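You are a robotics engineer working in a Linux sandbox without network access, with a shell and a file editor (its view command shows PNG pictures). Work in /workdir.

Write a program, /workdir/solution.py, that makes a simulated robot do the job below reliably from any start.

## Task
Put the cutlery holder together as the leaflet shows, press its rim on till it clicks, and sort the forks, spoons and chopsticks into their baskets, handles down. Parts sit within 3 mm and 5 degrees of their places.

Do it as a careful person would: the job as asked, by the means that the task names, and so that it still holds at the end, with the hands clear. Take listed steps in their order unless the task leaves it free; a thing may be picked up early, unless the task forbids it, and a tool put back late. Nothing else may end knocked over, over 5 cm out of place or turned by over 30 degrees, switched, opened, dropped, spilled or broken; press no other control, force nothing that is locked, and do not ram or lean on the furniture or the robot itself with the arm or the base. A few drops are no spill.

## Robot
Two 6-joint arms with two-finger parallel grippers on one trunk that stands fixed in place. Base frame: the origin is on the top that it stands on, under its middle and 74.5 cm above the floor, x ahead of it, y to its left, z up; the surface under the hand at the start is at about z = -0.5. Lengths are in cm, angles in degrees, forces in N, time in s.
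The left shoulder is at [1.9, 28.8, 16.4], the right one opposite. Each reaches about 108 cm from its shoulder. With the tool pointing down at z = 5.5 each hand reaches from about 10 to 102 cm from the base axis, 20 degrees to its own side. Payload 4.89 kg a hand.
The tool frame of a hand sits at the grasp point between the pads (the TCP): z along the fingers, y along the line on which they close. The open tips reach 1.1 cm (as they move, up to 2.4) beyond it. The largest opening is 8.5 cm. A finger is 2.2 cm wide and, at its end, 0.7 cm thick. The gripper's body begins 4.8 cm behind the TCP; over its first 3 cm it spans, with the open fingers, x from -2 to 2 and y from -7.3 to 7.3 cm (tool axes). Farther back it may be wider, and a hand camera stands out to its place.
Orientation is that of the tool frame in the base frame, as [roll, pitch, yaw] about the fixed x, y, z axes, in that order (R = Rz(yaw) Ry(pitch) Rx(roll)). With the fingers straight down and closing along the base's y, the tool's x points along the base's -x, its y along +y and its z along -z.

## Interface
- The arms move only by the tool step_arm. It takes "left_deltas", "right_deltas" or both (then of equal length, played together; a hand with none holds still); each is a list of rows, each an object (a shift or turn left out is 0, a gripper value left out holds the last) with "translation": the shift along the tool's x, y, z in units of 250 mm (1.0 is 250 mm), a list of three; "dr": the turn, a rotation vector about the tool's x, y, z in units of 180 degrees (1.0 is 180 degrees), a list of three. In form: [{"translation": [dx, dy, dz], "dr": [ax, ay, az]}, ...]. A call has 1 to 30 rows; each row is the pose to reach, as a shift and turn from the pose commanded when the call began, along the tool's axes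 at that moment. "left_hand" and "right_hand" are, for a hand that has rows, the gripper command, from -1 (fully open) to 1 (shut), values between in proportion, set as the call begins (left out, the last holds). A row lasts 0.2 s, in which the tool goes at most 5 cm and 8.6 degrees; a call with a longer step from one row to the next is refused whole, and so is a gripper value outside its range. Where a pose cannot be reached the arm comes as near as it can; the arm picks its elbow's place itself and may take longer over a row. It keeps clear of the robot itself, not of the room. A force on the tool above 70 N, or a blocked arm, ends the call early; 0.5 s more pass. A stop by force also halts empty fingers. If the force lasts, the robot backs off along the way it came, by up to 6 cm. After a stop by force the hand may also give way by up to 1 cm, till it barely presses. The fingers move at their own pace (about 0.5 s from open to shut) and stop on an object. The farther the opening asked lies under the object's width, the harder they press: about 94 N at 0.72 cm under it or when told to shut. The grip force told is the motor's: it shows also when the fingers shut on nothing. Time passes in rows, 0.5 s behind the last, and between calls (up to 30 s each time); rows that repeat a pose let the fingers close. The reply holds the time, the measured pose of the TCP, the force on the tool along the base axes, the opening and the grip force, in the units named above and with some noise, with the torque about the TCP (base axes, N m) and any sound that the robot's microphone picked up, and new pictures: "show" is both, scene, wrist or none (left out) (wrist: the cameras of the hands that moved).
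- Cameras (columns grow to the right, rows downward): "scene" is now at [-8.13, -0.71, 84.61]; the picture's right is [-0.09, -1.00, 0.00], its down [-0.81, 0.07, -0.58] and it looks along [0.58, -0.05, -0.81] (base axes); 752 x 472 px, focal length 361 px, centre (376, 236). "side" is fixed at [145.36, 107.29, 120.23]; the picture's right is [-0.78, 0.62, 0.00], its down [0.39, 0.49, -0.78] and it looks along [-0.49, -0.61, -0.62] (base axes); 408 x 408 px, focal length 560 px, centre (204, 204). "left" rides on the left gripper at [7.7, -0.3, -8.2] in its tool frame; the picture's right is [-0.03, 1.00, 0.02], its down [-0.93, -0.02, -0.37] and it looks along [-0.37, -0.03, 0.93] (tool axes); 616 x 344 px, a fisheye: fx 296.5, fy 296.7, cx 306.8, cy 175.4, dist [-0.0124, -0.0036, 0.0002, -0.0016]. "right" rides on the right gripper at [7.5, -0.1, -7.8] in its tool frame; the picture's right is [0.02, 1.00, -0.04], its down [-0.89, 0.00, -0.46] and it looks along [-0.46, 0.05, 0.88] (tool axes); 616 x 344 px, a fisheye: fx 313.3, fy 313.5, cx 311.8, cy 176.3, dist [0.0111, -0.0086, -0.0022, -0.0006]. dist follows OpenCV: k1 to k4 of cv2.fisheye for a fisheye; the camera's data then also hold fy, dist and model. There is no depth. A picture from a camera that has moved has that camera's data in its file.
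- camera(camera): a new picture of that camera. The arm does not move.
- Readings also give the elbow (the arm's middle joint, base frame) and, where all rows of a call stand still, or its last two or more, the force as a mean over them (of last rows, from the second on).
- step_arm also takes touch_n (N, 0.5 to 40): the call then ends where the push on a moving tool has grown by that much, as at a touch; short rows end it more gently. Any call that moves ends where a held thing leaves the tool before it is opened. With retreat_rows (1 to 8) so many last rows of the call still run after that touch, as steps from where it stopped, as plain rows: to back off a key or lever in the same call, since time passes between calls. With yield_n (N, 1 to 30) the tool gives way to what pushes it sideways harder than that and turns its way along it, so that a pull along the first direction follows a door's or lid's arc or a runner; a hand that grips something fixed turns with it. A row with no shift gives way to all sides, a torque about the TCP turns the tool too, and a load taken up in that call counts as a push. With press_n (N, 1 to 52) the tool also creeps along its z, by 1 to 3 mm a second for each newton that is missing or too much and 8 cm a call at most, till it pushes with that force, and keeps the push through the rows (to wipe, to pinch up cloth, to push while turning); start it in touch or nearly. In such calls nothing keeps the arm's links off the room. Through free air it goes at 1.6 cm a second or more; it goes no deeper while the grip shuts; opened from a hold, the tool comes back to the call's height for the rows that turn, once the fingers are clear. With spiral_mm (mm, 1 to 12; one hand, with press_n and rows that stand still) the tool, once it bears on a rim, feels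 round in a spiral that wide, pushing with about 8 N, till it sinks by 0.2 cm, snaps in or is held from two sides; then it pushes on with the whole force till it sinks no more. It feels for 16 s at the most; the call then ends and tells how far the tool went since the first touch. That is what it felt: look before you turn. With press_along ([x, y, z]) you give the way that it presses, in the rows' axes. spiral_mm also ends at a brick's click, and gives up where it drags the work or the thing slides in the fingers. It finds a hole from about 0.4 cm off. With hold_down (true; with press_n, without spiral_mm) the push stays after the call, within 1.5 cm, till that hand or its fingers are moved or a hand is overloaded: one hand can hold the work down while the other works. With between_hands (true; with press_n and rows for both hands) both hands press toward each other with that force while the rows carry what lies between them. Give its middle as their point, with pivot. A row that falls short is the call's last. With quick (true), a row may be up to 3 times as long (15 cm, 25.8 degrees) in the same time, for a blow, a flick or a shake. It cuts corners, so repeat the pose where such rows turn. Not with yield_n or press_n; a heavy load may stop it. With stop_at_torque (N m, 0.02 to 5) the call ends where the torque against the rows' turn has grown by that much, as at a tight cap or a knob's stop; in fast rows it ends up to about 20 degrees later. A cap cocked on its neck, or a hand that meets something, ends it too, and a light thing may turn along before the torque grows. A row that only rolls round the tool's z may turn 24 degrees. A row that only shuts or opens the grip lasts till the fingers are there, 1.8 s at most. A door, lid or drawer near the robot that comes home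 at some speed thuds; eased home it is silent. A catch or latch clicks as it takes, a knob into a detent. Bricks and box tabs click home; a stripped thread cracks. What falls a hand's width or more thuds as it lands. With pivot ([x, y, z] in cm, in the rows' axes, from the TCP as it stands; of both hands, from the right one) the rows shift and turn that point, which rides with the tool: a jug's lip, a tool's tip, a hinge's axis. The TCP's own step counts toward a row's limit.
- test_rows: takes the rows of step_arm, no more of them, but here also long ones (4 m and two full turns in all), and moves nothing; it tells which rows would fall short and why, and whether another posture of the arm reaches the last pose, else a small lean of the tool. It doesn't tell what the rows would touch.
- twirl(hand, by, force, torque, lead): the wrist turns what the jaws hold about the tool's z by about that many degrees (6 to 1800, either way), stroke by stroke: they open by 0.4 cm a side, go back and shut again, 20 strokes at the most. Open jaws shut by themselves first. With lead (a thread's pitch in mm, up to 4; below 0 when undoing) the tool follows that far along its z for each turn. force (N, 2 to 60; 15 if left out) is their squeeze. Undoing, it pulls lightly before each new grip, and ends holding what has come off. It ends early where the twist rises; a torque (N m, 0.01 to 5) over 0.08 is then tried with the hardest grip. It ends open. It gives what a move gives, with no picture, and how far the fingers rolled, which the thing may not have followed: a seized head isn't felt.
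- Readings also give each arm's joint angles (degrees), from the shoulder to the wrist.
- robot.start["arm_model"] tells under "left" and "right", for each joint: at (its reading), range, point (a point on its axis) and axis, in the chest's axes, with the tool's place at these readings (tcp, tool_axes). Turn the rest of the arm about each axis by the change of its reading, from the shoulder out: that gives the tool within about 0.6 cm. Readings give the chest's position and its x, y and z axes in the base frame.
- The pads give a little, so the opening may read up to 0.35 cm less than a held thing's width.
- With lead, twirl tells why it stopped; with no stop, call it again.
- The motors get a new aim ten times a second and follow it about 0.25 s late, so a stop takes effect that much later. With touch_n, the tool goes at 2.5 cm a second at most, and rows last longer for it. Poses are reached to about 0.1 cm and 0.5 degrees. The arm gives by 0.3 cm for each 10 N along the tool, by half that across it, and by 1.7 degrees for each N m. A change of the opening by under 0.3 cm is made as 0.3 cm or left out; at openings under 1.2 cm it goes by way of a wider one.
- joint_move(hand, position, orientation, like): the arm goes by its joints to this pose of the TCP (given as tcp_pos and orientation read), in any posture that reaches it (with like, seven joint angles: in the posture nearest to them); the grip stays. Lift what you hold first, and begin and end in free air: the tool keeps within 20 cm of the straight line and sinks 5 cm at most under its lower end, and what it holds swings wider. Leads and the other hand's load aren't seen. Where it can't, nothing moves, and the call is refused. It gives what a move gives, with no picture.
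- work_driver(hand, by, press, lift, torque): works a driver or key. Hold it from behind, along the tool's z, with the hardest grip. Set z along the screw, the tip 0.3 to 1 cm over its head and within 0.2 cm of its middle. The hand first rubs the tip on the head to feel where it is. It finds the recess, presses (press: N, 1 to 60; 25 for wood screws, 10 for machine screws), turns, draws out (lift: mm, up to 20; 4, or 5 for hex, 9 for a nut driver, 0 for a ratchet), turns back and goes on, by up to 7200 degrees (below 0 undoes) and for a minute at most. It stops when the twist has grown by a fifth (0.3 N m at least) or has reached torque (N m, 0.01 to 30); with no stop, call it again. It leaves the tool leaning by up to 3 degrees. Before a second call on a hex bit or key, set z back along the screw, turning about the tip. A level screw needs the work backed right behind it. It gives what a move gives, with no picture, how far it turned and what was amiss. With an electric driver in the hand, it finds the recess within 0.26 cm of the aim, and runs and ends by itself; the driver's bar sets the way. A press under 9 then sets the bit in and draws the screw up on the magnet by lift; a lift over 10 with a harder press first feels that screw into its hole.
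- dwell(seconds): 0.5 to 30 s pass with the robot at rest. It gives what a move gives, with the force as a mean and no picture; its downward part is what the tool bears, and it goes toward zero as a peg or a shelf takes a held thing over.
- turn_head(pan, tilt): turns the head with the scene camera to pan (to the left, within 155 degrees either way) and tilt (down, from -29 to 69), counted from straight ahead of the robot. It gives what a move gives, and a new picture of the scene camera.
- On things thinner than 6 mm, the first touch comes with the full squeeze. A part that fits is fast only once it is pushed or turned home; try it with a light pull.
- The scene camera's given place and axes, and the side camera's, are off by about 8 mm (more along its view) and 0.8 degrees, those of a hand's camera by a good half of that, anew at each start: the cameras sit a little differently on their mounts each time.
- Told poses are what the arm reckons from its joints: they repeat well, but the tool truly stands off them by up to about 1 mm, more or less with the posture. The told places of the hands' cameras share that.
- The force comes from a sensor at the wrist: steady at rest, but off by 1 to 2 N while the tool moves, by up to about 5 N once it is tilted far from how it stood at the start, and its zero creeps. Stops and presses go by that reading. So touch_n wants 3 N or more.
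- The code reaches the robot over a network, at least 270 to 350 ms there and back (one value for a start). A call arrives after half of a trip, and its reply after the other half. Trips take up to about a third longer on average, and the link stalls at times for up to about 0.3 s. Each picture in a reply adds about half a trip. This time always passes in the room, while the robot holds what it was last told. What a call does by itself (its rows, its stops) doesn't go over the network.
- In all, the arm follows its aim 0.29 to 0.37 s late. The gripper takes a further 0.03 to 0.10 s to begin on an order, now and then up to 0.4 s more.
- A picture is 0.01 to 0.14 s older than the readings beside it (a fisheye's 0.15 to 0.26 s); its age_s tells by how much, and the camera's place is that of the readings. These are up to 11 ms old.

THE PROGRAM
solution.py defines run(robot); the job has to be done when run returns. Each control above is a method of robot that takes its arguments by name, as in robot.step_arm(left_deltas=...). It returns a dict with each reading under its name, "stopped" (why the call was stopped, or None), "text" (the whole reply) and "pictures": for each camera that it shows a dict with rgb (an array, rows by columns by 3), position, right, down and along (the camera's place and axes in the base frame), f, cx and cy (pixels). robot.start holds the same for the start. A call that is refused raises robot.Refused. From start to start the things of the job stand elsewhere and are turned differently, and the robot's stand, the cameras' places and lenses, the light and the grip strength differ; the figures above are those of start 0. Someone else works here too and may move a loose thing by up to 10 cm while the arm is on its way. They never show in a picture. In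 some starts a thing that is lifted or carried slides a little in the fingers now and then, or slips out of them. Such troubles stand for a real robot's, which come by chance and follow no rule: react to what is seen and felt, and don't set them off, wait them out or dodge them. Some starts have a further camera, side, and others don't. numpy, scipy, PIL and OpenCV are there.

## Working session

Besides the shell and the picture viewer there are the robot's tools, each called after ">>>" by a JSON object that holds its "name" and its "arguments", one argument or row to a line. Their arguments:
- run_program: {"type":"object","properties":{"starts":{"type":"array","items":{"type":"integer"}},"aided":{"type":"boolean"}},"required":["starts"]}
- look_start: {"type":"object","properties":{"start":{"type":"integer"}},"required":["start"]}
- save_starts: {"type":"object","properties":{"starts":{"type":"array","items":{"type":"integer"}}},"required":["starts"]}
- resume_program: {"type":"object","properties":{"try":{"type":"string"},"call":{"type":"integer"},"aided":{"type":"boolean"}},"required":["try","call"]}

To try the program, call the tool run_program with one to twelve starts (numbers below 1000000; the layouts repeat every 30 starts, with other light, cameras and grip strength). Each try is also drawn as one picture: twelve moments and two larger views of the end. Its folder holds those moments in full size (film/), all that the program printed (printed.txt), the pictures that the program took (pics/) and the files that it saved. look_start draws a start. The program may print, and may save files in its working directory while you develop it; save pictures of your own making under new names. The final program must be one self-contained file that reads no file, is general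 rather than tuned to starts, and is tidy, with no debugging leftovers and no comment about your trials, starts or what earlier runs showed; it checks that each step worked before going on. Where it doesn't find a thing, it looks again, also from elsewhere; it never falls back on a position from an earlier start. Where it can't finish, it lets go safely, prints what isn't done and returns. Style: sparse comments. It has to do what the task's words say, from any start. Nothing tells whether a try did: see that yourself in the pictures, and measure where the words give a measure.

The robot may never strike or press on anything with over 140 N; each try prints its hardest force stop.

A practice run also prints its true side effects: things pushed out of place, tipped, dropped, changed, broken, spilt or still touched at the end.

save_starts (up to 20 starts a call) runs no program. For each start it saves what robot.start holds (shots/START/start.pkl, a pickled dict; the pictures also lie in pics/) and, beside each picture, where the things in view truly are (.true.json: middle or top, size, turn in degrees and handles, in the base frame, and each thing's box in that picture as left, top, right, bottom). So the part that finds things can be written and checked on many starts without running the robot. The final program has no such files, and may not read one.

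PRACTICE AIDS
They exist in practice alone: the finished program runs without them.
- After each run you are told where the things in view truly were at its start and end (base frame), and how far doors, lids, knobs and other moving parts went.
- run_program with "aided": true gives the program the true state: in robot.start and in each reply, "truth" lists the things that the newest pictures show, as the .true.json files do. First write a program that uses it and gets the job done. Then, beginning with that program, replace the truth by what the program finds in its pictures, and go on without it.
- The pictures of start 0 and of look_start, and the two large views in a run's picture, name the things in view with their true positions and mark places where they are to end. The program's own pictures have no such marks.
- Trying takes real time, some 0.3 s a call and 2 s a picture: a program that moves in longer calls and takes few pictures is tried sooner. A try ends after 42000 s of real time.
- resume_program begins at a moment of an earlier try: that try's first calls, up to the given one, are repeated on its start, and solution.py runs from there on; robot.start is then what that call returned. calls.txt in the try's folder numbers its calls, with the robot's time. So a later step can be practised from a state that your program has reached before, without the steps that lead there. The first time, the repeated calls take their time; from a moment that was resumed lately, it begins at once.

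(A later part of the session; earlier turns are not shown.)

```bash
cd /workdir && sed -n 1,260p src/60_job.py
```

```text
# ---------------------------------------------------------------- handling

class Plan:
    """Which arm takes which thing how, and the way (a row of its poses) that it then goes."""

    def __init__(self, cost=np.inf, thing=None, arm=None, grasp=None, way=None):
        self.cost, self.thing, self.arm, self.grasp, self.way = cost, thing, arm, grasp, way

    def __lt__(self, other):
        return self.cost < other.cost

    def __bool__(self):
        return bool(np.isfinite(self.cost))


def way_down(pose, height=7):
    return np.array([shift(z=height) @ pose, pose])


class Handling:
    """Taking things up and setting them down."""

    def __init__(self, cell):
        self.cell, self.last_grasp = cell, None

    def costs(self, thing, ways, grasps):
        """For each arm, grasp and way how awkward it is; infinite where it can't be done."""
        costs = np.zeros((2, len(grasps), len(ways))) + [[grasp.cost] for grasp in grasps]
        for i, arm in enumerate(self.cell.arms):
            for opening in {grasp.opening for grasp in grasps}:
                chosen = [j for j, grasp in enumerate(grasps) if grasp.opening == opening]
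                poses = np.array([way @ grasps[j].pose for j in chosen for way in ways])
                room = arm.room(poses, opening, [thing, "mat"])
                angles = np.nan_to_num(arm.linkage.angles(poses[:, -1]))
                strain = (((angles - [0, 10, 110, 0, 0, 0]) / [60, 45, 70, 90, 70, 170]) ** 2).sum(1)
                costs[i, chosen] += np.where(room > 0, strain + 3 * (0.8 - room).clip(0), np.inf).reshape(len(chosen), -1)
        return costs

    def grip_frame(self, thing):
        """The thing's pose, raised as far as needed to keep the finger tips off what it lies on."""
        ground = self.cell.level
        if apply(thing.pose, thing.shape.points())[:, 2].min() < ground - 0.6 * MAT:
            ground -= MAT
        return shift(z=max(0, ground - thing.place[2])) @ thing.pose

    def choose(self, thing, grasps, ways, way_costs):
        total = self.costs(thing, [way_down(self.grip_frame(thing))], grasps) + way_costs
        lifted = shift(z=4.5) @ thing.pose
        for arm, costs in zip(self.cell.arms, total):
            room = arm.elbow_room([box.at(lifted) for box in thing.shape.boxes], lifted @ [grasp.pose for grasp in grasps])
            costs += 10 * (4.2 - room[:, None]).clip(0, 3)
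        i, j, k = np.unravel_index(total.argmin(), total.shape)
        return Plan(total.min(), thing, self.cell.arms[i], grasps[j], ways[k])

    def plans(self, kind, ways, dislike):
        """The best direct plan; failing that, the best plan to lay a thing where it can be taken better."""
        things = self.cell.loose(kind)
        if not things:
            raise Trouble(f"no {kind.name} was found")
        final, placing = [grasp for grasp in GRASPS[kind] if grasp.final], {}
        for shape, thing in {thing.shape: thing for thing in things}.items():
            placing[shape] = self.costs(thing, ways @ shape.upright(), [grasp.holding(0.8) for grasp in final]) + dislike
        turning = [[gap(thing.pose, way[-1] @ thing.shape.upright())[1] / 90 for way in ways] for thing in things]
        direct = min(self.choose(thing, final, ways, placing[thing.shape] + turns) for thing, turns in zip(things, turning))
        if direct:
            return direct, Plan()
        detour = min(self.detour(thing, final, placing[thing.shape].min(2, keepdims=True)) for thing in things)
        if not detour and tilt_of(things[0].pose) > 45:
            righting = [grasp for grasp in GRASPS[kind] if tilt_of(grasp.pose) > 120]
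            detour = self.detour(things[0], righting, 10, shift(*-things[0].middle) @ things[0].pose)
        return direct, detour

    def detour(self, thing, next_grasps, next_costs, attitude=np.eye(4)):
        spots, grasps = self.free_spots(thing, attitude), GRASPS[thing.kind]
        taking = self.costs(thing, [way_down(self.grip_frame(thing))], grasps).min((0, 2))
        grasps = [grasp for grasp, cost in zip(grasps, taking) if np.isfinite(cost)]
        if not spots or not grasps:
            return Plan()
        onward = (self.costs(thing, spots, next_grasps) + next_costs).min((0, 1))
        best = np.argsort(onward)[:max(12, 1000 // len(grasps))]
        spots = [spots[k] for k in best]
        return self.choose(thing, grasps, spots, self.costs(thing, spots, [grasp.holding(1.5) for grasp in grasps]) + onward[best])

    def free_spots(self, thing, attitude=np.eye(4)):
        tray, points, others = self.cell.tray.pose, apply(attitude, thing.shape.points(2)), self.cell.all_but(thing)
        spots = [flat(x, y, -points[:, 2].min(), yaw) for x in (12, 15, -9.5) for y in (0, -8, 8) for yaw in range(0, 360, 30)]
        return [way_down(tray @ spot @ attitude) for spot in spots
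                if others.distances(apply(tray @ spot, points)).min() > 2 and abs(apply(spot, points)[:, 0] - 3).max() < 16]

    def fetch(self, kind, ways, dislike=0.0):
        """Takes up a thing of this kind so that it can go one of these ways."""
        for _ in range(7):
            direct, detour = self.plans(kind, ways, dislike)
            plan = direct or detour
            if plan.cost >= LAST_RESORT and self.make_room(lambda: min(self.plans(kind, ways, dislike))):
                continue
            if not plan:
                break
            if self.take(plan):
                if direct:
                    return direct.arm, direct.way
                self.set_down(detour.arm, [detour.way[-1] @ detour.grasp.shut_pose])
        raise Trouble(f"the {kind.name} is out of reach")

    def inspect(self, arm, thing, tool):
        """A close picture, from where the other things hide this one least."""
        arm.grip(WIDEST)
        target, points = apply(thing.pose, (0, 0, thing.shape.boxes[0].high[2])), apply(thing.pose, thing.shape.points())
        across, others = yaw_of(tool @ turn(z=90)), self.cell.all_but(thing)
        offsets = sorted(cone(25, 22, (across, across + 180)), key=lambda offset: np.linalg.norm(target + offset - arm.linkage.base))
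        offsets += [offset for slant in (10, 30, 45, 60) for far in (30, 22) for offset in cone(far, slant, range(180, -180, -45))]
        offsets.sort(key=lambda offset: round(3 * others.hide(target + offset, points).mean()))
        view = arm.look(target, offsets, near=tool)
        if view is None:
            raise Trouble(f"the {arm.name} camera cannot get a close look")
        return view

    def confirm(self, thing, views):
        """Fits the thing to close views. False if it lies well off where it was seen, on its other face, or is of another kind."""
        expected, shape, kind = thing.pose, thing.shape, thing.kind
        thing.pose, score = thing.on_either_face(lambda face: kind.refit(face, views, expected))
        if score < 0.5 or 0 < agreement(thing.shape, views[-1:], thing.pose) < 0.4:
            self.cell.things.remove(thing)
            raise Trouble(f"the {thing.name} is not where it was")
        twin = LOOKALIKES.get(kind)
        if twin and twin.refit(twin.shape, views, thing.pose)[1] > score + 0.05:
            thing.name, thing.shape, thing.kind = twin.name, twin.shape, twin
        return thing.shape is shape and displacement(shape, expected, thing.pose) < 2

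    def take(self, plan):
        """False if a close look shows that the thing lies otherwise than the plan has it."""
        arm, thing, grasp, self.last_grasp = plan.arm, plan.thing, plan.grasp, plan.grasp
        views = [self.inspect(arm, thing, thing.pose @ grasp.pose)]
        if not self.confirm(thing, views):
            return False
        arm.grip(grasp.opening)
        arm.travel(shift(z=5.5) @ self.grip_frame(thing) @ grasp.pose)
        if not self.confirm(thing, views + [arm.picture()]):
            return False
        tool = self.grip_frame(thing) @ grasp.pose
        arm.glide((shift(*3.4 * thing.pose[:3, 2]) if tilt_of(thing.pose) < 45 else shift(z=4.5)) @ tool)
        touched = arm.feel(tool, 5, 0.4) and (gap(arm.pose, tool)[0] < 0.4 or arm.feel(tool, 5, 0.2))
        if not touched and thing.kind in PIECES:
            if apply(thing.pose, thing.shape.point(grasp.point[0]))[2] < self.grip_frame(thing)[2, 3] + 0.6:
                arm.feel(shift(z=-0.4) @ tool, 3, 0.1)
        if gap(arm.pose, tool)[0] < 0.7:
            error = inv(arm.pose) @ thing.pose @ grasp.pose
            arm.hold, arm.source = twist([error[0, 3], 0, error[2, 3], 0, rotvec(error)[1], 0]) @ inv(grasp.shut_pose), arm.pose
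            if max(grasp.width - 0.45, 0.26) < arm.grip(0) < grasp.width + 0.45:
                arm.load, arm.held_width = thing, arm.width
                arm.lift()
                return True
        arm.grip(grasp.opening)
        arm.rise(7)
        raise Trouble(f"the fingers missed the {thing.name}")

    def set_down(self, arm, tools, height=4):
        """Lowers the load from this height to the first of these poses of the tool that can be reached."""
        for tool in tools:
            above = shift(z=height) @ tool
            if arm.room([line(above, shift(z=1) @ tool)], arm.width, ["mat"])[0] > -0.2:
                if sum(gap(arm.pose, above)) < 2 or arm.reach(above):
                    arm.feel(tool, 4, 0.25)
                    return self.let_go(arm)
        raise Trouble(f"there is no place to set the {arm.load.name} down")

    def let_go(self, arm):
        thing = arm.load
        thing.pose, arm.load = arm.pose @ arm.hold, None
        arm.grip(min(arm.width + 1.5, WIDEST))
        arm.rise(6)

    def view_piece(self, arm):
        """A piece in the hand shows well only from the side, to the other hand's camera."""
        watcher, middle = arm.other, (arm.pose @ arm.hold)[:3, 3]
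        watcher.grip(WIDEST)
        views = [watcher.look(middle, [offset for far, slant in ((22, 65), (25, 50), (32, 60), (34, 40))
                                       for offset in cone(far, slant, arm.linkage.inward * np.array(bearings))])
                 for bearings in ((125, 140, 110), (85, 70, 55))]
        if not watcher.park() or not any(views):
            raise Trouble(f"the {arm.load.name} in the hand cannot be seen")
        return [view for view in views if view]

    def check_load(self, arm, views, least=0.25):
        """Sees how the load now sits between the fingers; a shift under `least` is put down to the cameras."""
        thing, pose = arm.load, arm.pose @ arm.hold
        slack = (1, 0.1, 0.5, 1, 8, 0.5) if abs(arm.hold[1, 1]) > 0.7 else (0.1, 1, 1, 5, 0.3, 0.3)

        def fit(face):
            fits = [refine(face.on_any_ground(), views, pose, slack, reaches) for reaches in ((4, 3, 2), (9, 6, 3, 2), (16, 10, 6, 3, 2))]
            if best_fit(fits)[1] < 0.7 or displacement(face, pose, best_fit(fits)[0]) > 0.25:
                slides = [twist([x, 0, z + 1, 0, pitch, 0]) @ shift(z=-1) for x in (-0.7, 0, 0.7) for z in (-0.7, 0, 0.7) for pitch in range(-24, 25, 8)]
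                fits += [refine(face.on_any_ground(), views, arm.pose @ slide @ arm.hold, slack) for slide in slides]
            return best_fit(fits, 0.06)

        seen, score = thing.on_either_face(fit)
        moved = displacement(thing.shape, pose, seen)
        note('load', thing.name, ps(inv(pose) @ seen), '%.2f' % score, len(views), thing.kind.faces.index(thing.shape))
        if score < (0.33 if moved < 0.5 else 0.42) or thing.kind not in PIECES and gap(pose, seen)[1] > 4:
            raise Trouble(f"the {thing.name} is not in the hand as it was")
        if moved > least:
            arm.hold = inv(arm.pose) @ seen

    def make_room(self, replan):
        """Slides the leaflet's stand aside, to where it hinders the arms least. False if it is best left alone."""
        cell, options = self.cell, []
        start = cell.leaflet.pose
        for distance in (0, 6, -6, 11, -11, 16, -16, 21, -21):
            goal = shift(*distance * cell.tray.pose[:3, 1]) @ start
            if not distance or abs(goal[1, 3]) < 13 and self.leaflet_stops(goal):
                cell.set_leaflet(goal)
                rest = [self.choose(thing, GRASPS[thing.kind], [None], 0).cost for thing in cell.loose(*KINDS)]
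                options.append(Plan(replan().cost + np.minimum(rest, 10).sum() + 2 * bool(distance) + abs(distance) / 8, way=goal))
                cell.set_leaflet(start)
        if min(options) is options[0]:
            return False
        self.move_leaflet(min(options).way)
        return True

    def plan_slide(self, start, goal):
        cell, leaflet = self.cell, self.cell.leaflet
        actual, costs = leaflet.pose, 0
        way = [blend(start, goal, share) for share in np.linspace(0, 1, 5)]
        foot = Boxes([LEAFLET_FOOT.at(pose) for pose in way])
        if any(foot.distances(apply(thing.pose, thing.shape.points(2))).min() < 0.3 for thing in cell.loose(*KINDS)):
            return Plan()
        cell.set_leaflet(start, way)
        for leaflet.pose in way:
            costs = costs + self.costs(None, [leaflet.pose @ SHEET @ way_down(np.eye(4), 6)], LEAFLET_GRASPS)
        cell.set_leaflet(actual)
        i, j, _ = np.unravel_index(costs.argmin(), costs.shape)
        return Plan(costs.min(), leaflet, cell.arms[i], LEAFLET_GRASPS[j], way)

    def leaflet_stops(self, goal):
        """Where the hand lets go of the leaflet on its way: at the goal only, if one grip will do."""
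        for count in (2, 3, 4):
            stops = [blend(self.cell.leaflet.pose, goal, share) for share in np.linspace(0, 1, count)]
            if all(map(self.plan_slide, stops, stops[1:])):
                return stops[1:]
        return []

    def move_leaflet(self, goal):
        for stop in self.leaflet_stops(goal) or [goal]:
            self.slide_leaflet(stop)

    def slide_leaflet(self, goal):
        plan = self.plan_slide(self.cell.leaflet.pose, goal)
        if not plan:
            raise Trouble("the leaflet cannot be moved")
        arm, leaflet, grasp = plan.arm, plan.thing, plan.grasp
        tool = leaflet.pose @ SHEET @ grasp.pose
        away = shift(*6 * (leaflet.pose @ SHEET)[:3, 2])
        self.cell.set_leaflet(leaflet.pose, plan.way)
        grasp.cost += 3
        arm.grip(grasp.opening)
        arm.travel(away @ tool)
        try:
            if not arm.feel(tool, 4):
```

```bash
cd /workdir && sed -n 261,510p src/60_job.py
```

```text
                arm.grip(0)
                arm.rise(0.4)
                note('lifted', arm.reading('contact_force'), arm.reading('moment'))
                arm.feel(shift(z=0.4) @ goal @ SHEET @ grasp.pose, 15)
                arm.feel(shift(z=-0.4) @ arm.pose, 15)
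                self.cell.set_leaflet(shift(*(arm.pose - tool)[:2, 3]) @ leaflet.pose)
                grasp.cost -= 3
        finally:
            arm.grip(grasp.opening)
            arm.glide(away @ arm.pose)
        note('leaflet', ps(leaflet.pose))
        arm.grip(WIDEST)
        self.cell.set_leaflet(self.cell.measure_leaflet(arm))
        note('leaflet', ps(leaflet.pose))


# ---------------------------------------------------------------- the job

class Job(Handling):
    def __init__(self, cell):
        super().__init__(cell)
        self.troubles, self.leaflet_home = 0, None

    def attempt(self, step, check, tries=8):
        """Repeats a step till the check finds it done."""
        reason = None
        for _ in range(tries):
            try:
                if reason:
                    self.tidy_up()
                    if check():
                        return
                    self.cell.look_again(130 * self.troubles)
                    self.troubles += 1
                step()
                if check():
                    return
                reason = Trouble("it did not end in its place")
            except Trouble as trouble:
                reason = trouble
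            if self.last_grasp:
                self.last_grasp.cost += 1.5
                self.last_grasp = None
            note('RETRY', reason)
            print('retry:', reason)
        raise reason

    def tidy_up(self):
        for arm in self.cell.arms:
            if arm.load:
                overhang = 12 if arm.load.kind in PIECES else 0  # a piece may have slid or swung down
                arm.go(shift(z=overhang) @ arm.pose)
                self.set_down(arm, [arm.source] + [way[-1] @ inv(arm.hold) for way in self.free_spots(arm.load)], 4 + 1.7 * overhang)
            if arm.pose[2, 3] < self.cell.level + 16:
                arm.go(shift(z=self.cell.level + 17 - arm.pose[2, 3]) @ arm.pose)

    def nearest_arm(self, place):
        return min(self.cell.arms, key=lambda arm: np.linalg.norm(arm.pose[:3, 3] - place))

    def place_part(self, kind, seat, height):
        target = self.cell.tray.pose @ seat
        arm, (high, low) = self.fetch(kind, [way_down(target @ flat(0, 0, height, yaw), 2.5) for yaw in (0, 180)])

        def standoff():
            return (arm.pose @ arm.hold)[2, 3] - target[2, 3]

        def lower():
            touched = arm.feel(shift(z=-standoff() - 0.5) @ arm.pose, 6, 0.35)
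            note('seat', ps(inv(target) @ arm.pose @ arm.hold), arm.reading('contact_force'))
            return touched and -0.4 < standoff() < 0.25

        arm.travel(high @ inv(arm.hold))
        for _ in range(3):
            self.check_load(arm, [arm.picture()])
            arm.glide(low @ inv(arm.hold), 1)
            arm.step([low @ inv(arm.hold)] * 2)
            if lower() or lower() or arm.press(12, spiral_mm=3) and lower():
                arm.load.shape = kind.shape.on_any_ground()
                return self.let_go(arm)
            arm.rise(height + 2.5 - standoff(), 1)
        raise Trouble(f"the {kind.name} does not go into its place")

    def view_holder(self, arm, seat):
        top = apply(self.cell.tray.pose, (0, seat[1, 3] / 2, HOLDER_HEIGHT))
        arm.grip(WIDEST)
        views = [arm.look(top, cone(22, 20, bearings) + cone(28, 20, bearings) + cone(32, 35, bearings))
                 for bearings in ((150, -150, 90), (-60, 60, -90))]
        return [view for view in views if view]

    def check_holder(self, free_arm, views):
        """Slanting views serve only to tell that the holder has stayed put; in doubt it is viewed from above."""
        cell, expected = self.cell, self.cell.tray.pose
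        pose, score = cell.fit_holder(views, cell.stage)
        note('glance', ps(inv(expected) @ pose), '%.2f' % score)
        if score < 0.6 or displacement(TRAY.shape, expected, pose) > 0.7:
            shows = cell.track_holder(self.view_holder(free_arm, SEATS[1]), least=0.3) or score > 0.4
            if not free_arm.park() or not shows or displacement(TRAY.shape, expected, cell.tray.pose) > 1.5:
                raise Trouble("the holder is not where it was")

    def part_is_home(self, kind, seat):
        cell, views = self.cell, self.view_holder(self.nearest_arm((self.cell.tray.pose @ seat)[:3, 3]), seat)
        if kind is RIM:
            cell.track_holder(views, BASKET_ROW, least=0.3)
            if gap(cell.fit_holder(views, STAGES[RIM])[0], cell.tray.pose)[0] > 0.33:
                return False
        if not cell.track_holder(views, STAGES[kind]) or not kind.sits_at(views, cell.tray.pose @ seat):
            return False
        cell.settle(kind, cell.tray.pose @ seat)
        return True

    def press_rim(self):
        """Presses on each cross bar, harder and harder till the rim has clicked."""
        arm = self.nearest_arm(self.cell.tray.place)
        arm.grip(0)
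        for y in (-PITCH / 2, PITCH / 2):
            tools = [self.cell.tray.pose @ pointing((0, y, HOLDER_HEIGHT + tip_reach(0)), yaw) for yaw in (0, 90, 180, 270)]
            tool = tools[(arm.effort(tools) + 999 * (arm.room([[shift(z=3) @ tool] for tool in tools], 0) < 0)).argmin()]
            arm.travel(shift(z=3) @ tool)
            if not arm.feel(shift(z=-0.6) @ tool, 4, 0.25) or gap(arm.pose, tool)[0] > 0.45:
                arm.rise(4)
                raise Trouble("the rim was not felt where it was seen")
            note('rim', ps(inv(tool) @ arm.pose), arm.reading('contact_force'))
            for force in (25, 35, 45, 52):
                arm.press(force, 10)
                if self.rim_has_clicked():
                    break
            note('rim', force, ps(inv(tool) @ arm.pose), arm.reading('contact_force'))
            arm.rise(3)

    def rim_has_clicked(self):
        return "snap" in self.cell.sounds or "click" in self.cell.sounds

    def way_in(self, slot, swing, lean):
        """An upright piece's poses: beside the holder, over the slot, at its mouth, and inside."""
        return np.array([self.cell.tray.pose @ slot @ shift(x, 0, BASKET_HEIGHT + z) @ turn(x=-tilt) @ turn(z=swing)
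                         for x, z, tilt in ((8.5, 3.2, lean), (0, 3.2, lean), (0, -0.5, lean), (0, -5.2, 0))])

    def place_piece(self, kind, seat, slot):
        cell, swings = self.cell, np.array([0, 4, 10, 20, 30, -10, -20])
        lean = 7 if slot[1] > 0 and kind is not CHOPSTICK else 0
        arm, way = self.fetch(kind, [self.way_in(seat @ shift(*slot), swing, lean) for swing in swings], abs(swings) / 4)
        beside, over, mouth, inside = inv(cell.tray.pose) @ way

        def tool(stage):
            return cell.tray.pose @ stage @ arm.load.shape.upright() @ inv(arm.hold)

        arm.travel(tool(beside))
        for least in (0.25, 0.0):
            views = self.view_piece(arm)
            self.check_load(arm, views, least)
            arm.glide(tool(beside))
            self.check_holder(arm.other, [*views, arm.picture()])
            arm.glide(tool(over))
            if not arm.feel(tool(mouth), 4, 0.25):
                arm.feel(tool(inside), 4, 0.25)
            note('in', (arm.pose - tool(inside))[:3, 3], arm.reading('contact_force'), arm.width)
            if gap(arm.pose, tool(inside))[0] < 1.5:
                return self.leave_in_slot(arm)
            arm.glide(tool(over), 1)
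            arm.glide(tool(beside))
        raise Trouble(f"the {kind.name} does not go into its slot")

    def leave_in_slot(self, arm):
        """Lets go and draws back level, just over the basket's tab, so that a head resting on the fingers slides off."""
        self.cell.things.remove(arm.load)
        arm.load = None
        arm.grip(arm.width + 0.8)
        fingers, back = arm.outfit()[arm.outfit()[:, 2] > -2], unit(-arm.pose[:2, 2])
        over_tab = (apply(arm.pose, fingers[:, :3])[:, 2] - fingers[:, 3]).min() - (self.cell.level + TRAY_FLOOR + TAB_HEIGHT)
        if over_tab < 0.7:
            arm.rise(0.8 - over_tab, 0.5)
        arm.glide(shift(*4.5 * back) @ arm.pose, 0.5)
        arm.glide(shift(*2.5 * back, 7) @ arm.pose)

    def piece_is_home(self, kind, basket, seat, slot):
        cell = self.cell
        cell.settle(kind, cell.tray.pose @ seat @ shift(*slot))
        for swing in (0, 30, -30):
            mouth = apply(cell.tray.pose @ seat, (*slot, BASKET_HEIGHT))
            arm = self.nearest_arm(mouth)
            arm.grip(WIDEST)
            view = arm.look(mouth, [offset for far in (27, 32) for slant in (20, 12, 4)
                                    for offset in cone(far, slant, [yaw_of(cell.tray.pose) + swing])])
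            if view and cell.track_holder([view], least=0.3):
                if basket.is_filled(view, cell.tray.pose @ seat, slot):
                    note('stands', kind.name, ps(cell.tray.pose), apply(seat, (*slot, 0))[:2])
                    return True
                cell.forget(kind, cell.tray.pose @ seat @ shift(*slot))
                return False
        raise Trouble("the holder is not where it was")

    def steps(self):
        """The leaflet's steps: what each is called, how it is done and how it is checked."""
        parts = [(basket, seat, SLEEVE_HEIGHT + 0.5) for basket, seat in zip(BASKETS, SEATS)]
        for kind, seat, height in [(SLEEVE, SEATS[1], 1.5), *parts, (RIM, RIM_SEAT, 3.1)]:
            yield f"fitting the {kind.name}", partial(self.place_part, kind, seat, height), partial(self.part_is_home, kind, seat)
        yield "pressing the rim on", self.press_rim, self.rim_has_clicked
        for kind, basket, seat in zip(PIECES, BASKETS, SEATS):
            for number, slot in enumerate(SLOTS, 1):
                yield (f"sorting {kind.name} {number}", partial(self.place_piece, kind, seat, slot),
                       partial(self.piece_is_home, kind, basket, seat, slot))

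    def begin(self, tries=3):
        try:
            self.cell.get_bearings()
            self.leaflet_home = self.cell.leaflet.pose
        except Trouble as trouble:
            note('RETRY', trouble)
            if tries == 1:
                raise
            self.begin(tries - 1)

    def empty_hands(self):
        try:
            self.tidy_up()
        except Trouble:
            for arm in self.cell.arms:
                if arm.load:
                    arm.feel(shift(z=self.cell.level - arm.pose[2, 3]) @ arm.pose, 4)
                    self.let_go(arm)

    def leaflet_is_home(self):
        return self.leaflet_home is None or gap(self.cell.leaflet.pose, self.leaflet_home)[0] < 2

    def put_leaflet_back(self):
        if not self.leaflet_is_home():
            self.attempt(partial(self.move_leaflet, self.leaflet_home), self.leaflet_is_home)

    def do(self):
        left = list(self.steps())
        try:
            self.begin()
            while left:
                self.attempt(*left[0][1:])
                left.pop(0)
        except Trouble as trouble:
            print(f"Stopped: {trouble}. Not done: {', '.join(name for name, _, _ in left)}.")
        for chore in [self.empty_hands, self.put_leaflet_back, *(arm.park for arm in self.cell.arms)] if self.cell.tray else []:
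            try:
                chore()
            except Trouble as trouble:
                print(f"Not tidied up: {trouble}.")
        if not left:
            print("The holder is assembled and the cutlery is sorted.")


def run(robot):
    Job(Cell(robot)).do()
```

```bash
cd /workdir && cat src/50_cell.py src/55_grasps.py
```

```text
# ---------------------------------------------------------------- the work place

def cone(distance, slant, bearings):
    return [turn(z=bearing)[:3, :3] @ turn(y=slant)[:3, 2] * distance for bearing in bearings]


class Cell:
    """The robot, and what it knows about the things round it."""

    def __init__(self, robot):
        self.robot, self.readings = robot, dict(robot.start)
        self.random = np.random.default_rng(0)
        self.arms = [Arm(self, "left"), Arm(self, "right")]
        self.things, self.unknown, self.sounds = [], [], ""
        self.tray, self.leaflet, self.stage = None, None, TRAY

    def call(self, control, **arguments):
        try:
            reply = getattr(self.robot, control)(**arguments)
        except self.robot.Refused as refusal:
            raise Trouble(f"{control} was refused: {refusal}")
        self.readings.update(reply)
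        self.sounds += str(reply.get("heard", ""))
        return reply

    @property
    def level(self):
        return self.tray.pose[2, 3]

    def obstacles(self, ignore=()):
        post, behind = Box((-12, -3.5, 0), (-4, 3.5, 95)), Box((-150, -150, -50), (-32, 150, 150))
        wall = Box((-150, -150, -50), (150, -70, 150), self.tray.pose)
        top = Box((-150, -150, -50), (150, 150, -MAT if "mat" in ignore else 0), self.tray.pose)
        away = [*ignore, *(arm.load for arm in self.arms)]
        boxes = [box.at(thing.pose) for thing in self.things if thing not in away for box in thing.shape.boxes]
        return [post, behind, wall, top, *self.unknown, *boxes]

    def all_but(self, thing):
        return Boxes([box.at(other.pose) for other in self.things if other is not thing for box in other.shape.boxes])

    def set_leaflet(self, pose, way=()):
        """The arms keep clear of the leaflet, and of the way that it is to go."""
        self.leaflet.pose = pose
        for arm in self.arms:
            arm.size_up(self.obstacles() + [box.at(stop) for stop in way for box in LEAFLET.boxes])

    def forget(self, kind, pose):
        self.things = [thing for thing in self.things if thing.kind is not kind or gap(thing.pose, pose)[0] > 2.5]

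    def settle(self, kind, pose):
        """Notes that a thing of this kind is in its place on the holder."""
        self.forget(kind, pose)
        self.things.append(Thing(kind.name, kind.seated_shape, pose, kind, placed=True))
        self.stage = STAGES.get(kind, self.stage)

    @property
    def screens(self):
        return [] if self.stage is TRAY else [Box((-3.3, -11.7, 0), (3.3, 11.7, SLEEVE_HEIGHT), self.tray.pose)]

    def fit_holder(self, views, stage, seek=False):
        pieces = [(thing.shape, thing.pose) for thing in self.things if thing.placed and thing.kind in PIECES]
        pieces += [(arm.load.shape, arm.pose @ arm.hold) for arm in self.arms if arm.load]
        views = [view.behind([box.at(pose) for shape, pose in pieces for box in shape.boxes]) for view in views]
        fits = [stage.refit(stage.shape, views, self.tray.pose)]
        if seek and fits[0][1] < 0.6:
            guesses = stage.stencil.guesses(views, self.tray.place, (12, 12), 6)
            fits += [stage.refit(stage.shape, views, guess) for guess, _ in guesses]
        return best_fit(fits, 0.1)

    def track_holder(self, views, stage=None, least=0.0):
        """Follows the holder as it looks at this stage, or else seeks it as it is known. False if it does not show."""
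        pose, score = self.fit_holder(views, stage or self.stage, seek=stage is None)
        moved = displacement(TRAY.shape, self.tray.pose, pose)
        note('holder', ps(inv(self.tray.pose) @ pose), '%.2f' % score)
        if score < (0.48 if moved < 0.4 else (stage or self.stage).convincing):
            return False
        if moved > least:
            motion = pose @ inv(self.tray.pose)
            for thing in self.things:
                if thing.placed:
                    thing.pose = motion @ thing.pose
        return True

    def get_bearings(self):
        """Finds the tray and the leaflet, and sets the hand cameras right."""
        self.overview()
        self.unknown = [Box((-16, -65, 0), (30, 65, 11.5), self.tray.pose),
                        Box((-2, -SHEET_HALF - 3, 0), (2, SHEET_HALF + 3, SHEET_HEIGHT), self.leaflet.pose @ SHEET)]
        first = max(self.arms, key=lambda arm: arm.linkage.inward * self.leaflet.pose[1, 3])
        self.set_leaflet(self.leaflet.pose)
        self.calibrate(first, touch=True)
        pose = self.measure_leaflet(first)
        self.unknown.pop()
        self.set_leaflet(pose)
        views = self.survey(first)
        self.calibrate(first.other, touch=False)
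        self.take_stock(views + self.survey(first.other))
        self.unknown.pop()
        if any(len(self.loose(kind)) < kind.count for kind in KINDS):
            self.look_again(-130)

    def survey(self, arm, turn_by=0):
        side, views = -arm.linkage.inward, []
        arm.grip(WIDEST)
        for x, y, height in ((4, 6, 42), (9, 31, 34), (-7, 36, 40)):
            offsets = cone(height, 20, [turn_by * side]) if turn_by else []
            offsets += cone(height, 10, [180]) + cone(height, 25, [-90 * side, 180]) + cone(height + 5, 40, [-90 * side, -135 * side])
            views.append(arm.look(apply(self.tray.pose, (x, side * y, 0)), offsets))
        return [view for view in views if view]

    def look_again(self, turn_by):
        self.unknown.append(Box((-16, -65, 0), (30, 65, 11.5), self.tray.pose))
        try:
            views = [view for arm in self.arms for view in self.survey(arm, turn_by)]
        finally:
            self.unknown.pop()
        self.track_holder(nearest_views(views, TRAY.shape, shift(z=10) @ self.tray.pose, 2), least=0.5)
        self.take_stock(views, least=0.46)

    def wanted(self, kind):
        return kind.count - sum(thing.kind is kind and thing.placed for thing in self.things)

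    def loose(self, *kinds):
        return [thing for thing in self.things if thing.kind in kinds and not thing.placed]

    def take_stock(self, views, least=1.0):
        """Lists the loose things anew. Where a kind is lacking, known things stay on the list, and then doubtful finds count too."""
        known = self.loose(*KINDS)
        self.things = [thing for thing in self.things if thing not in known]
        found = [find for kind in KINDS if self.wanted(kind) for find in kind.find(views, self.tray.place, (32, 62))]
        found = sorted((find for find in found if (Boxes(self.screens).distances(find[0].middle) > 0).all()), key=lambda find: -find[1])
        sure = [thing for thing, score in found if score > thing.kind.convincing]
        for thing in sure + known + [thing for thing, score in found if score > least]:
            rivals = self.loose(thing.kind, LOOKALIKES.get(thing.kind, thing.kind))
            taken = any((abs(apply(inv(rival.pose), thing.place)[:2]) < (12, 0.6)).all() for rival in rivals)
            if not taken and len(self.loose(thing.kind)) < self.wanted(thing.kind):
                self.things.append(thing)

    def overview(self):
        for arm in self.arms if self.tray else ():
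            arm.park()
        view = View(self.call("camera", camera="scene")["pictures"]["scene"])
        for pan in (0, 15, -15, None):
            guess, score = best_fit(TRAY.stencil.guesses([view], np.array([50, 0, 0.3]), (22, 32), 1))
            if score > 0.25:
                tray = refine(TRAY.shape, [view], guess, reaches=(4, 3, 2))[0]
                leaflet, score = best_fit(refine(LEAFLET_FROM_ABOVE, [view], tray @ shift(-16.5, y, -MAT), (5, 5, 1, 0, 0, 10), (10, 6, 4, 3))
                                          for y in range(-15, 16, 3))
                if score > 0.2:
                    leaflet[2, 3] = tray[2, 3] - MAT
                    self.tray, self.leaflet = Thing("tray", TRAY.shape, tray, TRAY, placed=True), Thing("leaflet", LEAFLET, leaflet)
                    self.things = [self.tray, self.leaflet]
                    return
            if pan is not None:
                view = View(self.call("turn_head", pan=pan, tilt=58)["pictures"]["scene"])
        raise Trouble("the tray and the leaflet were not found")

    def calibrate(self, arm, touch):
        """Finds how the camera sits on the hand, from pictures of the tray taken all round."""
        side, yaw = -arm.linkage.inward, yaw_of(self.tray.pose)
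        views = []
        for x, y, z, swing, tilt in ((-4, 0, 25, 0, 0), (-2, 5, 22, 70, 0), (-1, -3, 16, 110, -20), (-3, 0, 16, 155, 0),
                                     (2, 3, 17, 150, 30), (0, 6, 16, 90, 30), (-1, 0, 15, 20, 25), (-2, 0, 15, 0, 0)):
            pose = pointing(apply(self.tray.pose, (x, side * y, z)), yaw - side * swing, tilt)
            if arm.reach(pose):
                views.append(arm.picture())
        if len(views) < 4:
            raise Trouble(f"the {arm.name} camera cannot get round the tray")
        if touch:
            self.tray.pose = best_fit(TRAY.stencil.guesses(views[:1], self.tray.pose[:3, 3], (6, 6), 1) + [(self.tray.pose, 0.1)])[0]
            self.fit_mount(arm, views, 0.5)
            self.tray.pose[2, 3] = self.touch_tray(arm) - TRAY_FLOOR
        if self.fit_mount(arm, views, 0.0) < 0.5:
            raise Trouble(f"the {arm.name} camera's pictures of the tray do not agree")

    def fit_mount(self, arm, views, height_slack):
        start, x = self.tray.pose, np.zeros(10)
        slack = np.array([0.5, 0.5, 1.0, 0.6, 0.6, 0.6, 2, 2, height_slack, 5])

        def arrange(x):
            arm.mount, self.tray.pose = twist((x * slack)[:6]), start @ flat(*(x * slack)[6:])
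            for view in views:
                view.pose = view.told @ arm.mount

        def residuals(x):
            arrange(x)
            return np.concatenate([misses(view, self.tray.pose, f) * weights(f) for view, f in zip(views, found)] + [0.3 * x])

        for reach in (16, 12, 8, 4, 3, 2):
            arrange(x)
            found = [TRAY.shape.match(view, self.tray.pose, reach) for view in views]
            x = least_squares(residuals, x, loss="cauchy", f_scale=0.3 * reach).x
        arrange(x)
        return agreement(TRAY.shape, views, self.tray.pose)

    def touch_tray(self, arm):
        """The height of the tray's floor, by touch."""
        floor = pointing(apply(self.tray.pose, (0, 0, TRAY_FLOOR + tip_reach(0))), yaw_of(self.tray.pose))
        arm.travel(shift(z=13) @ floor)
        arm.grip(0)
        height = None
        if not arm.feel(shift(z=1.2) @ floor, 6) and arm.feel(shift(z=-1.2) @ floor, 4, 0.15):
            height = arm.pose[2, 3] - tip_reach(0)
        arm.glide(shift(z=13) @ floor, 3)
        arm.grip(WIDEST)
        if height is None:
            raise Trouble("the tray's floor is not where it was seen")
        return height

    def measure_leaflet(self, arm):
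        views, side = [], -arm.linkage.inward
        for bearings in ((0, 15, 30), (40, 25, -20), (-15, 55)):
            middle = apply(self.leaflet.pose @ SHEET, (0, 0, 14))
            view = arm.look(middle, cone(42, 42, side * np.array(bearings)), (-120, -90, -60, 60, 90, 120, 150, -150))
            views += [view] if view else []
            if len(views) > 1:
                start = flat(*self.leaflet.pose[:2, 3], self.level - MAT, yaw_of(self.leaflet.pose))
                pose, score = best_fit(refine(LEAFLET, views, start @ shift(x, y), reaches=(16, 10, 5, 3))
                                       for x in (-2, 0, 2) for y in (-6, -3, 0, 3, 6))
                if score > 0.3:
                    return pose
        raise Trouble("the leaflet's place is not clear")


# ---------------------------------------------------------------- grasps

LAST_RESORT = 50.0


class Grasp:
    """The tool's pose on a thing. One that is not `final` serves only to set the thing down elsewhere.

    Fingers that come down askew turn the thing square to them as they shut.
    """

    def __init__(self, point, yaw, tilt, width, opening, cost=0.0, final=True, skew=0):
        corner = np.copysign(1.1, tilt)
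        leaning = shift(corner * (abs(tilt) / 45 - 1)) @ pointing((0, 0, 0), 0, tilt) @ shift(-corner, 0, -tip_reach(width))
        self.pose, self.shut_pose = flat(*point, yaw + skew) @ leaning, flat(*point, yaw) @ leaning
        self.point, self.width, self.opening, self.cost, self.final = point, width, opening, cost + abs(skew) / 3, final

    def holding(self, play):
        """The same with the thing in the hand, opened by this much to let go."""
        grasp = copy.copy(self)
        grasp.pose, grasp.opening, grasp.cost = self.shut_pose, min(self.width + play, WIDEST), 0.0
        return grasp


def sleeve_grasps():
    return [Grasp((0, 0, SLEEVE_HEIGHT - 2.5), yaw, tilt, 6.8, WIDEST, abs(tilt) / 20)
            for yaw in (90, -90) for tilt in (0, 20, -20, 40, -40)]


def basket_grasps():
    """By the tab; or by the body, which also serves to lift one that lies on its side."""
    grasps = [Grasp((0, 0, BASKET_HEIGHT + 0.3), yaw, tilt, 0.4, 3.0, abs(tilt) / 20)
              for yaw in (90, -90) for tilt in (0, 20, -20, 35, -35, 50, -50, 62, -62)]
    for yaw, width in ((0, 7.2), (180, 7.2), (90, 6.0), (-90, 6.0)):
        for tilt in range(-126, 127, 18):
            grasps += [Grasp((0, 0, BASKET_HEIGHT - (2.6 if abs(tilt) <= 90 else 4.5)), yaw, tilt, width, min(width + 1.8, WIDEST),
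                             2 + abs(tilt) / 20, False, skew) for skew in ((0, 10, -10) if abs(tilt) > 50 else (0,))]
    return grasps


def rim_grasps():
    return [Grasp((x, y, 0.72), yaw, 0, 0.8, 3.0) for x in (-1.5, 1.5) for y in (-PITCH / 2, PITCH / 2) for yaw in (0, 180)]


def piece_grasps(rod, places, last_resorts):
    """The final ones point toward the handle's end, so that the hand leans down when the piece is upright."""
    grasps = []
    for cost, x in enumerate(places):
        for opening, extra in ((2.6, cost), (1.7, cost + 1.5)):
            for yaw, ahead in ((180, 1), (0, -1)):
                for tilt in (-55, -45, -35, -25, -12, 0, 12, 25, 35, 45):
                    final = tilt * ahead >= 25 and x - rod.spine[0, 0] > 8.5
                    grasps.append(Grasp((x, 0, 0.15), yaw, tilt, rod.width(x), opening, extra + abs(tilt) / 40, final))
    for x in last_resorts:
        point, width, away = (x, 0, 0.15), rod.width(x + np.linspace(-0.5, 0.5, 5)).max(), 180 * (x < 0)
        grasps += [Grasp(point, yaw, tilt, width, round(width + 0.7, 1), LAST_RESORT + abs(tilt) / 40, False)
                   for yaw in (0, 180) for tilt in (-55, -30, 0, 30)]
        if abs(x) > rod.spine[-1, 0] - 3:
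            grasps += [Grasp(point, away + yaw, tilt, width, round(width + 0.5 + abs(skew) / 40, 1), LAST_RESORT, False, skew)
                       for yaw, tilt in ((180, -58), (180, -45), (0, 45)) for skew in (15, -15, 27, -27, 38, -38)]
    return grasps


GRASPS = {SLEEVE: sleeve_grasps(), RIM: rim_grasps(), **{basket: basket_grasps() for basket in BASKETS},
          CHOPSTICK: piece_grasps(CHOPSTICK.shape, (0.9, -1.8, 3.5), (-9.3, -6.5, 0, 6.5, 9)),
          SPOON: piece_grasps(SPOON.shape, (0.9, -3.5), (-6.4, 0.6, 5.2)),
          FORK: piece_grasps(FORK.shape, (0.6, -3.5), (-6.7, 0.3, 4.8))}
LEAFLET_GRASPS = [Grasp((-0.1, y, SHEET_HEIGHT - 3), yaw, tilt, 0.2, 5.0, abs(y) / 4 + abs(tilt) / 30)
                  for y in (0, 3, -3, 6, -6, 9, -9) for yaw in (90, -90) for tilt in (0, 20, -20, 35, -35, 50, -50)]
```

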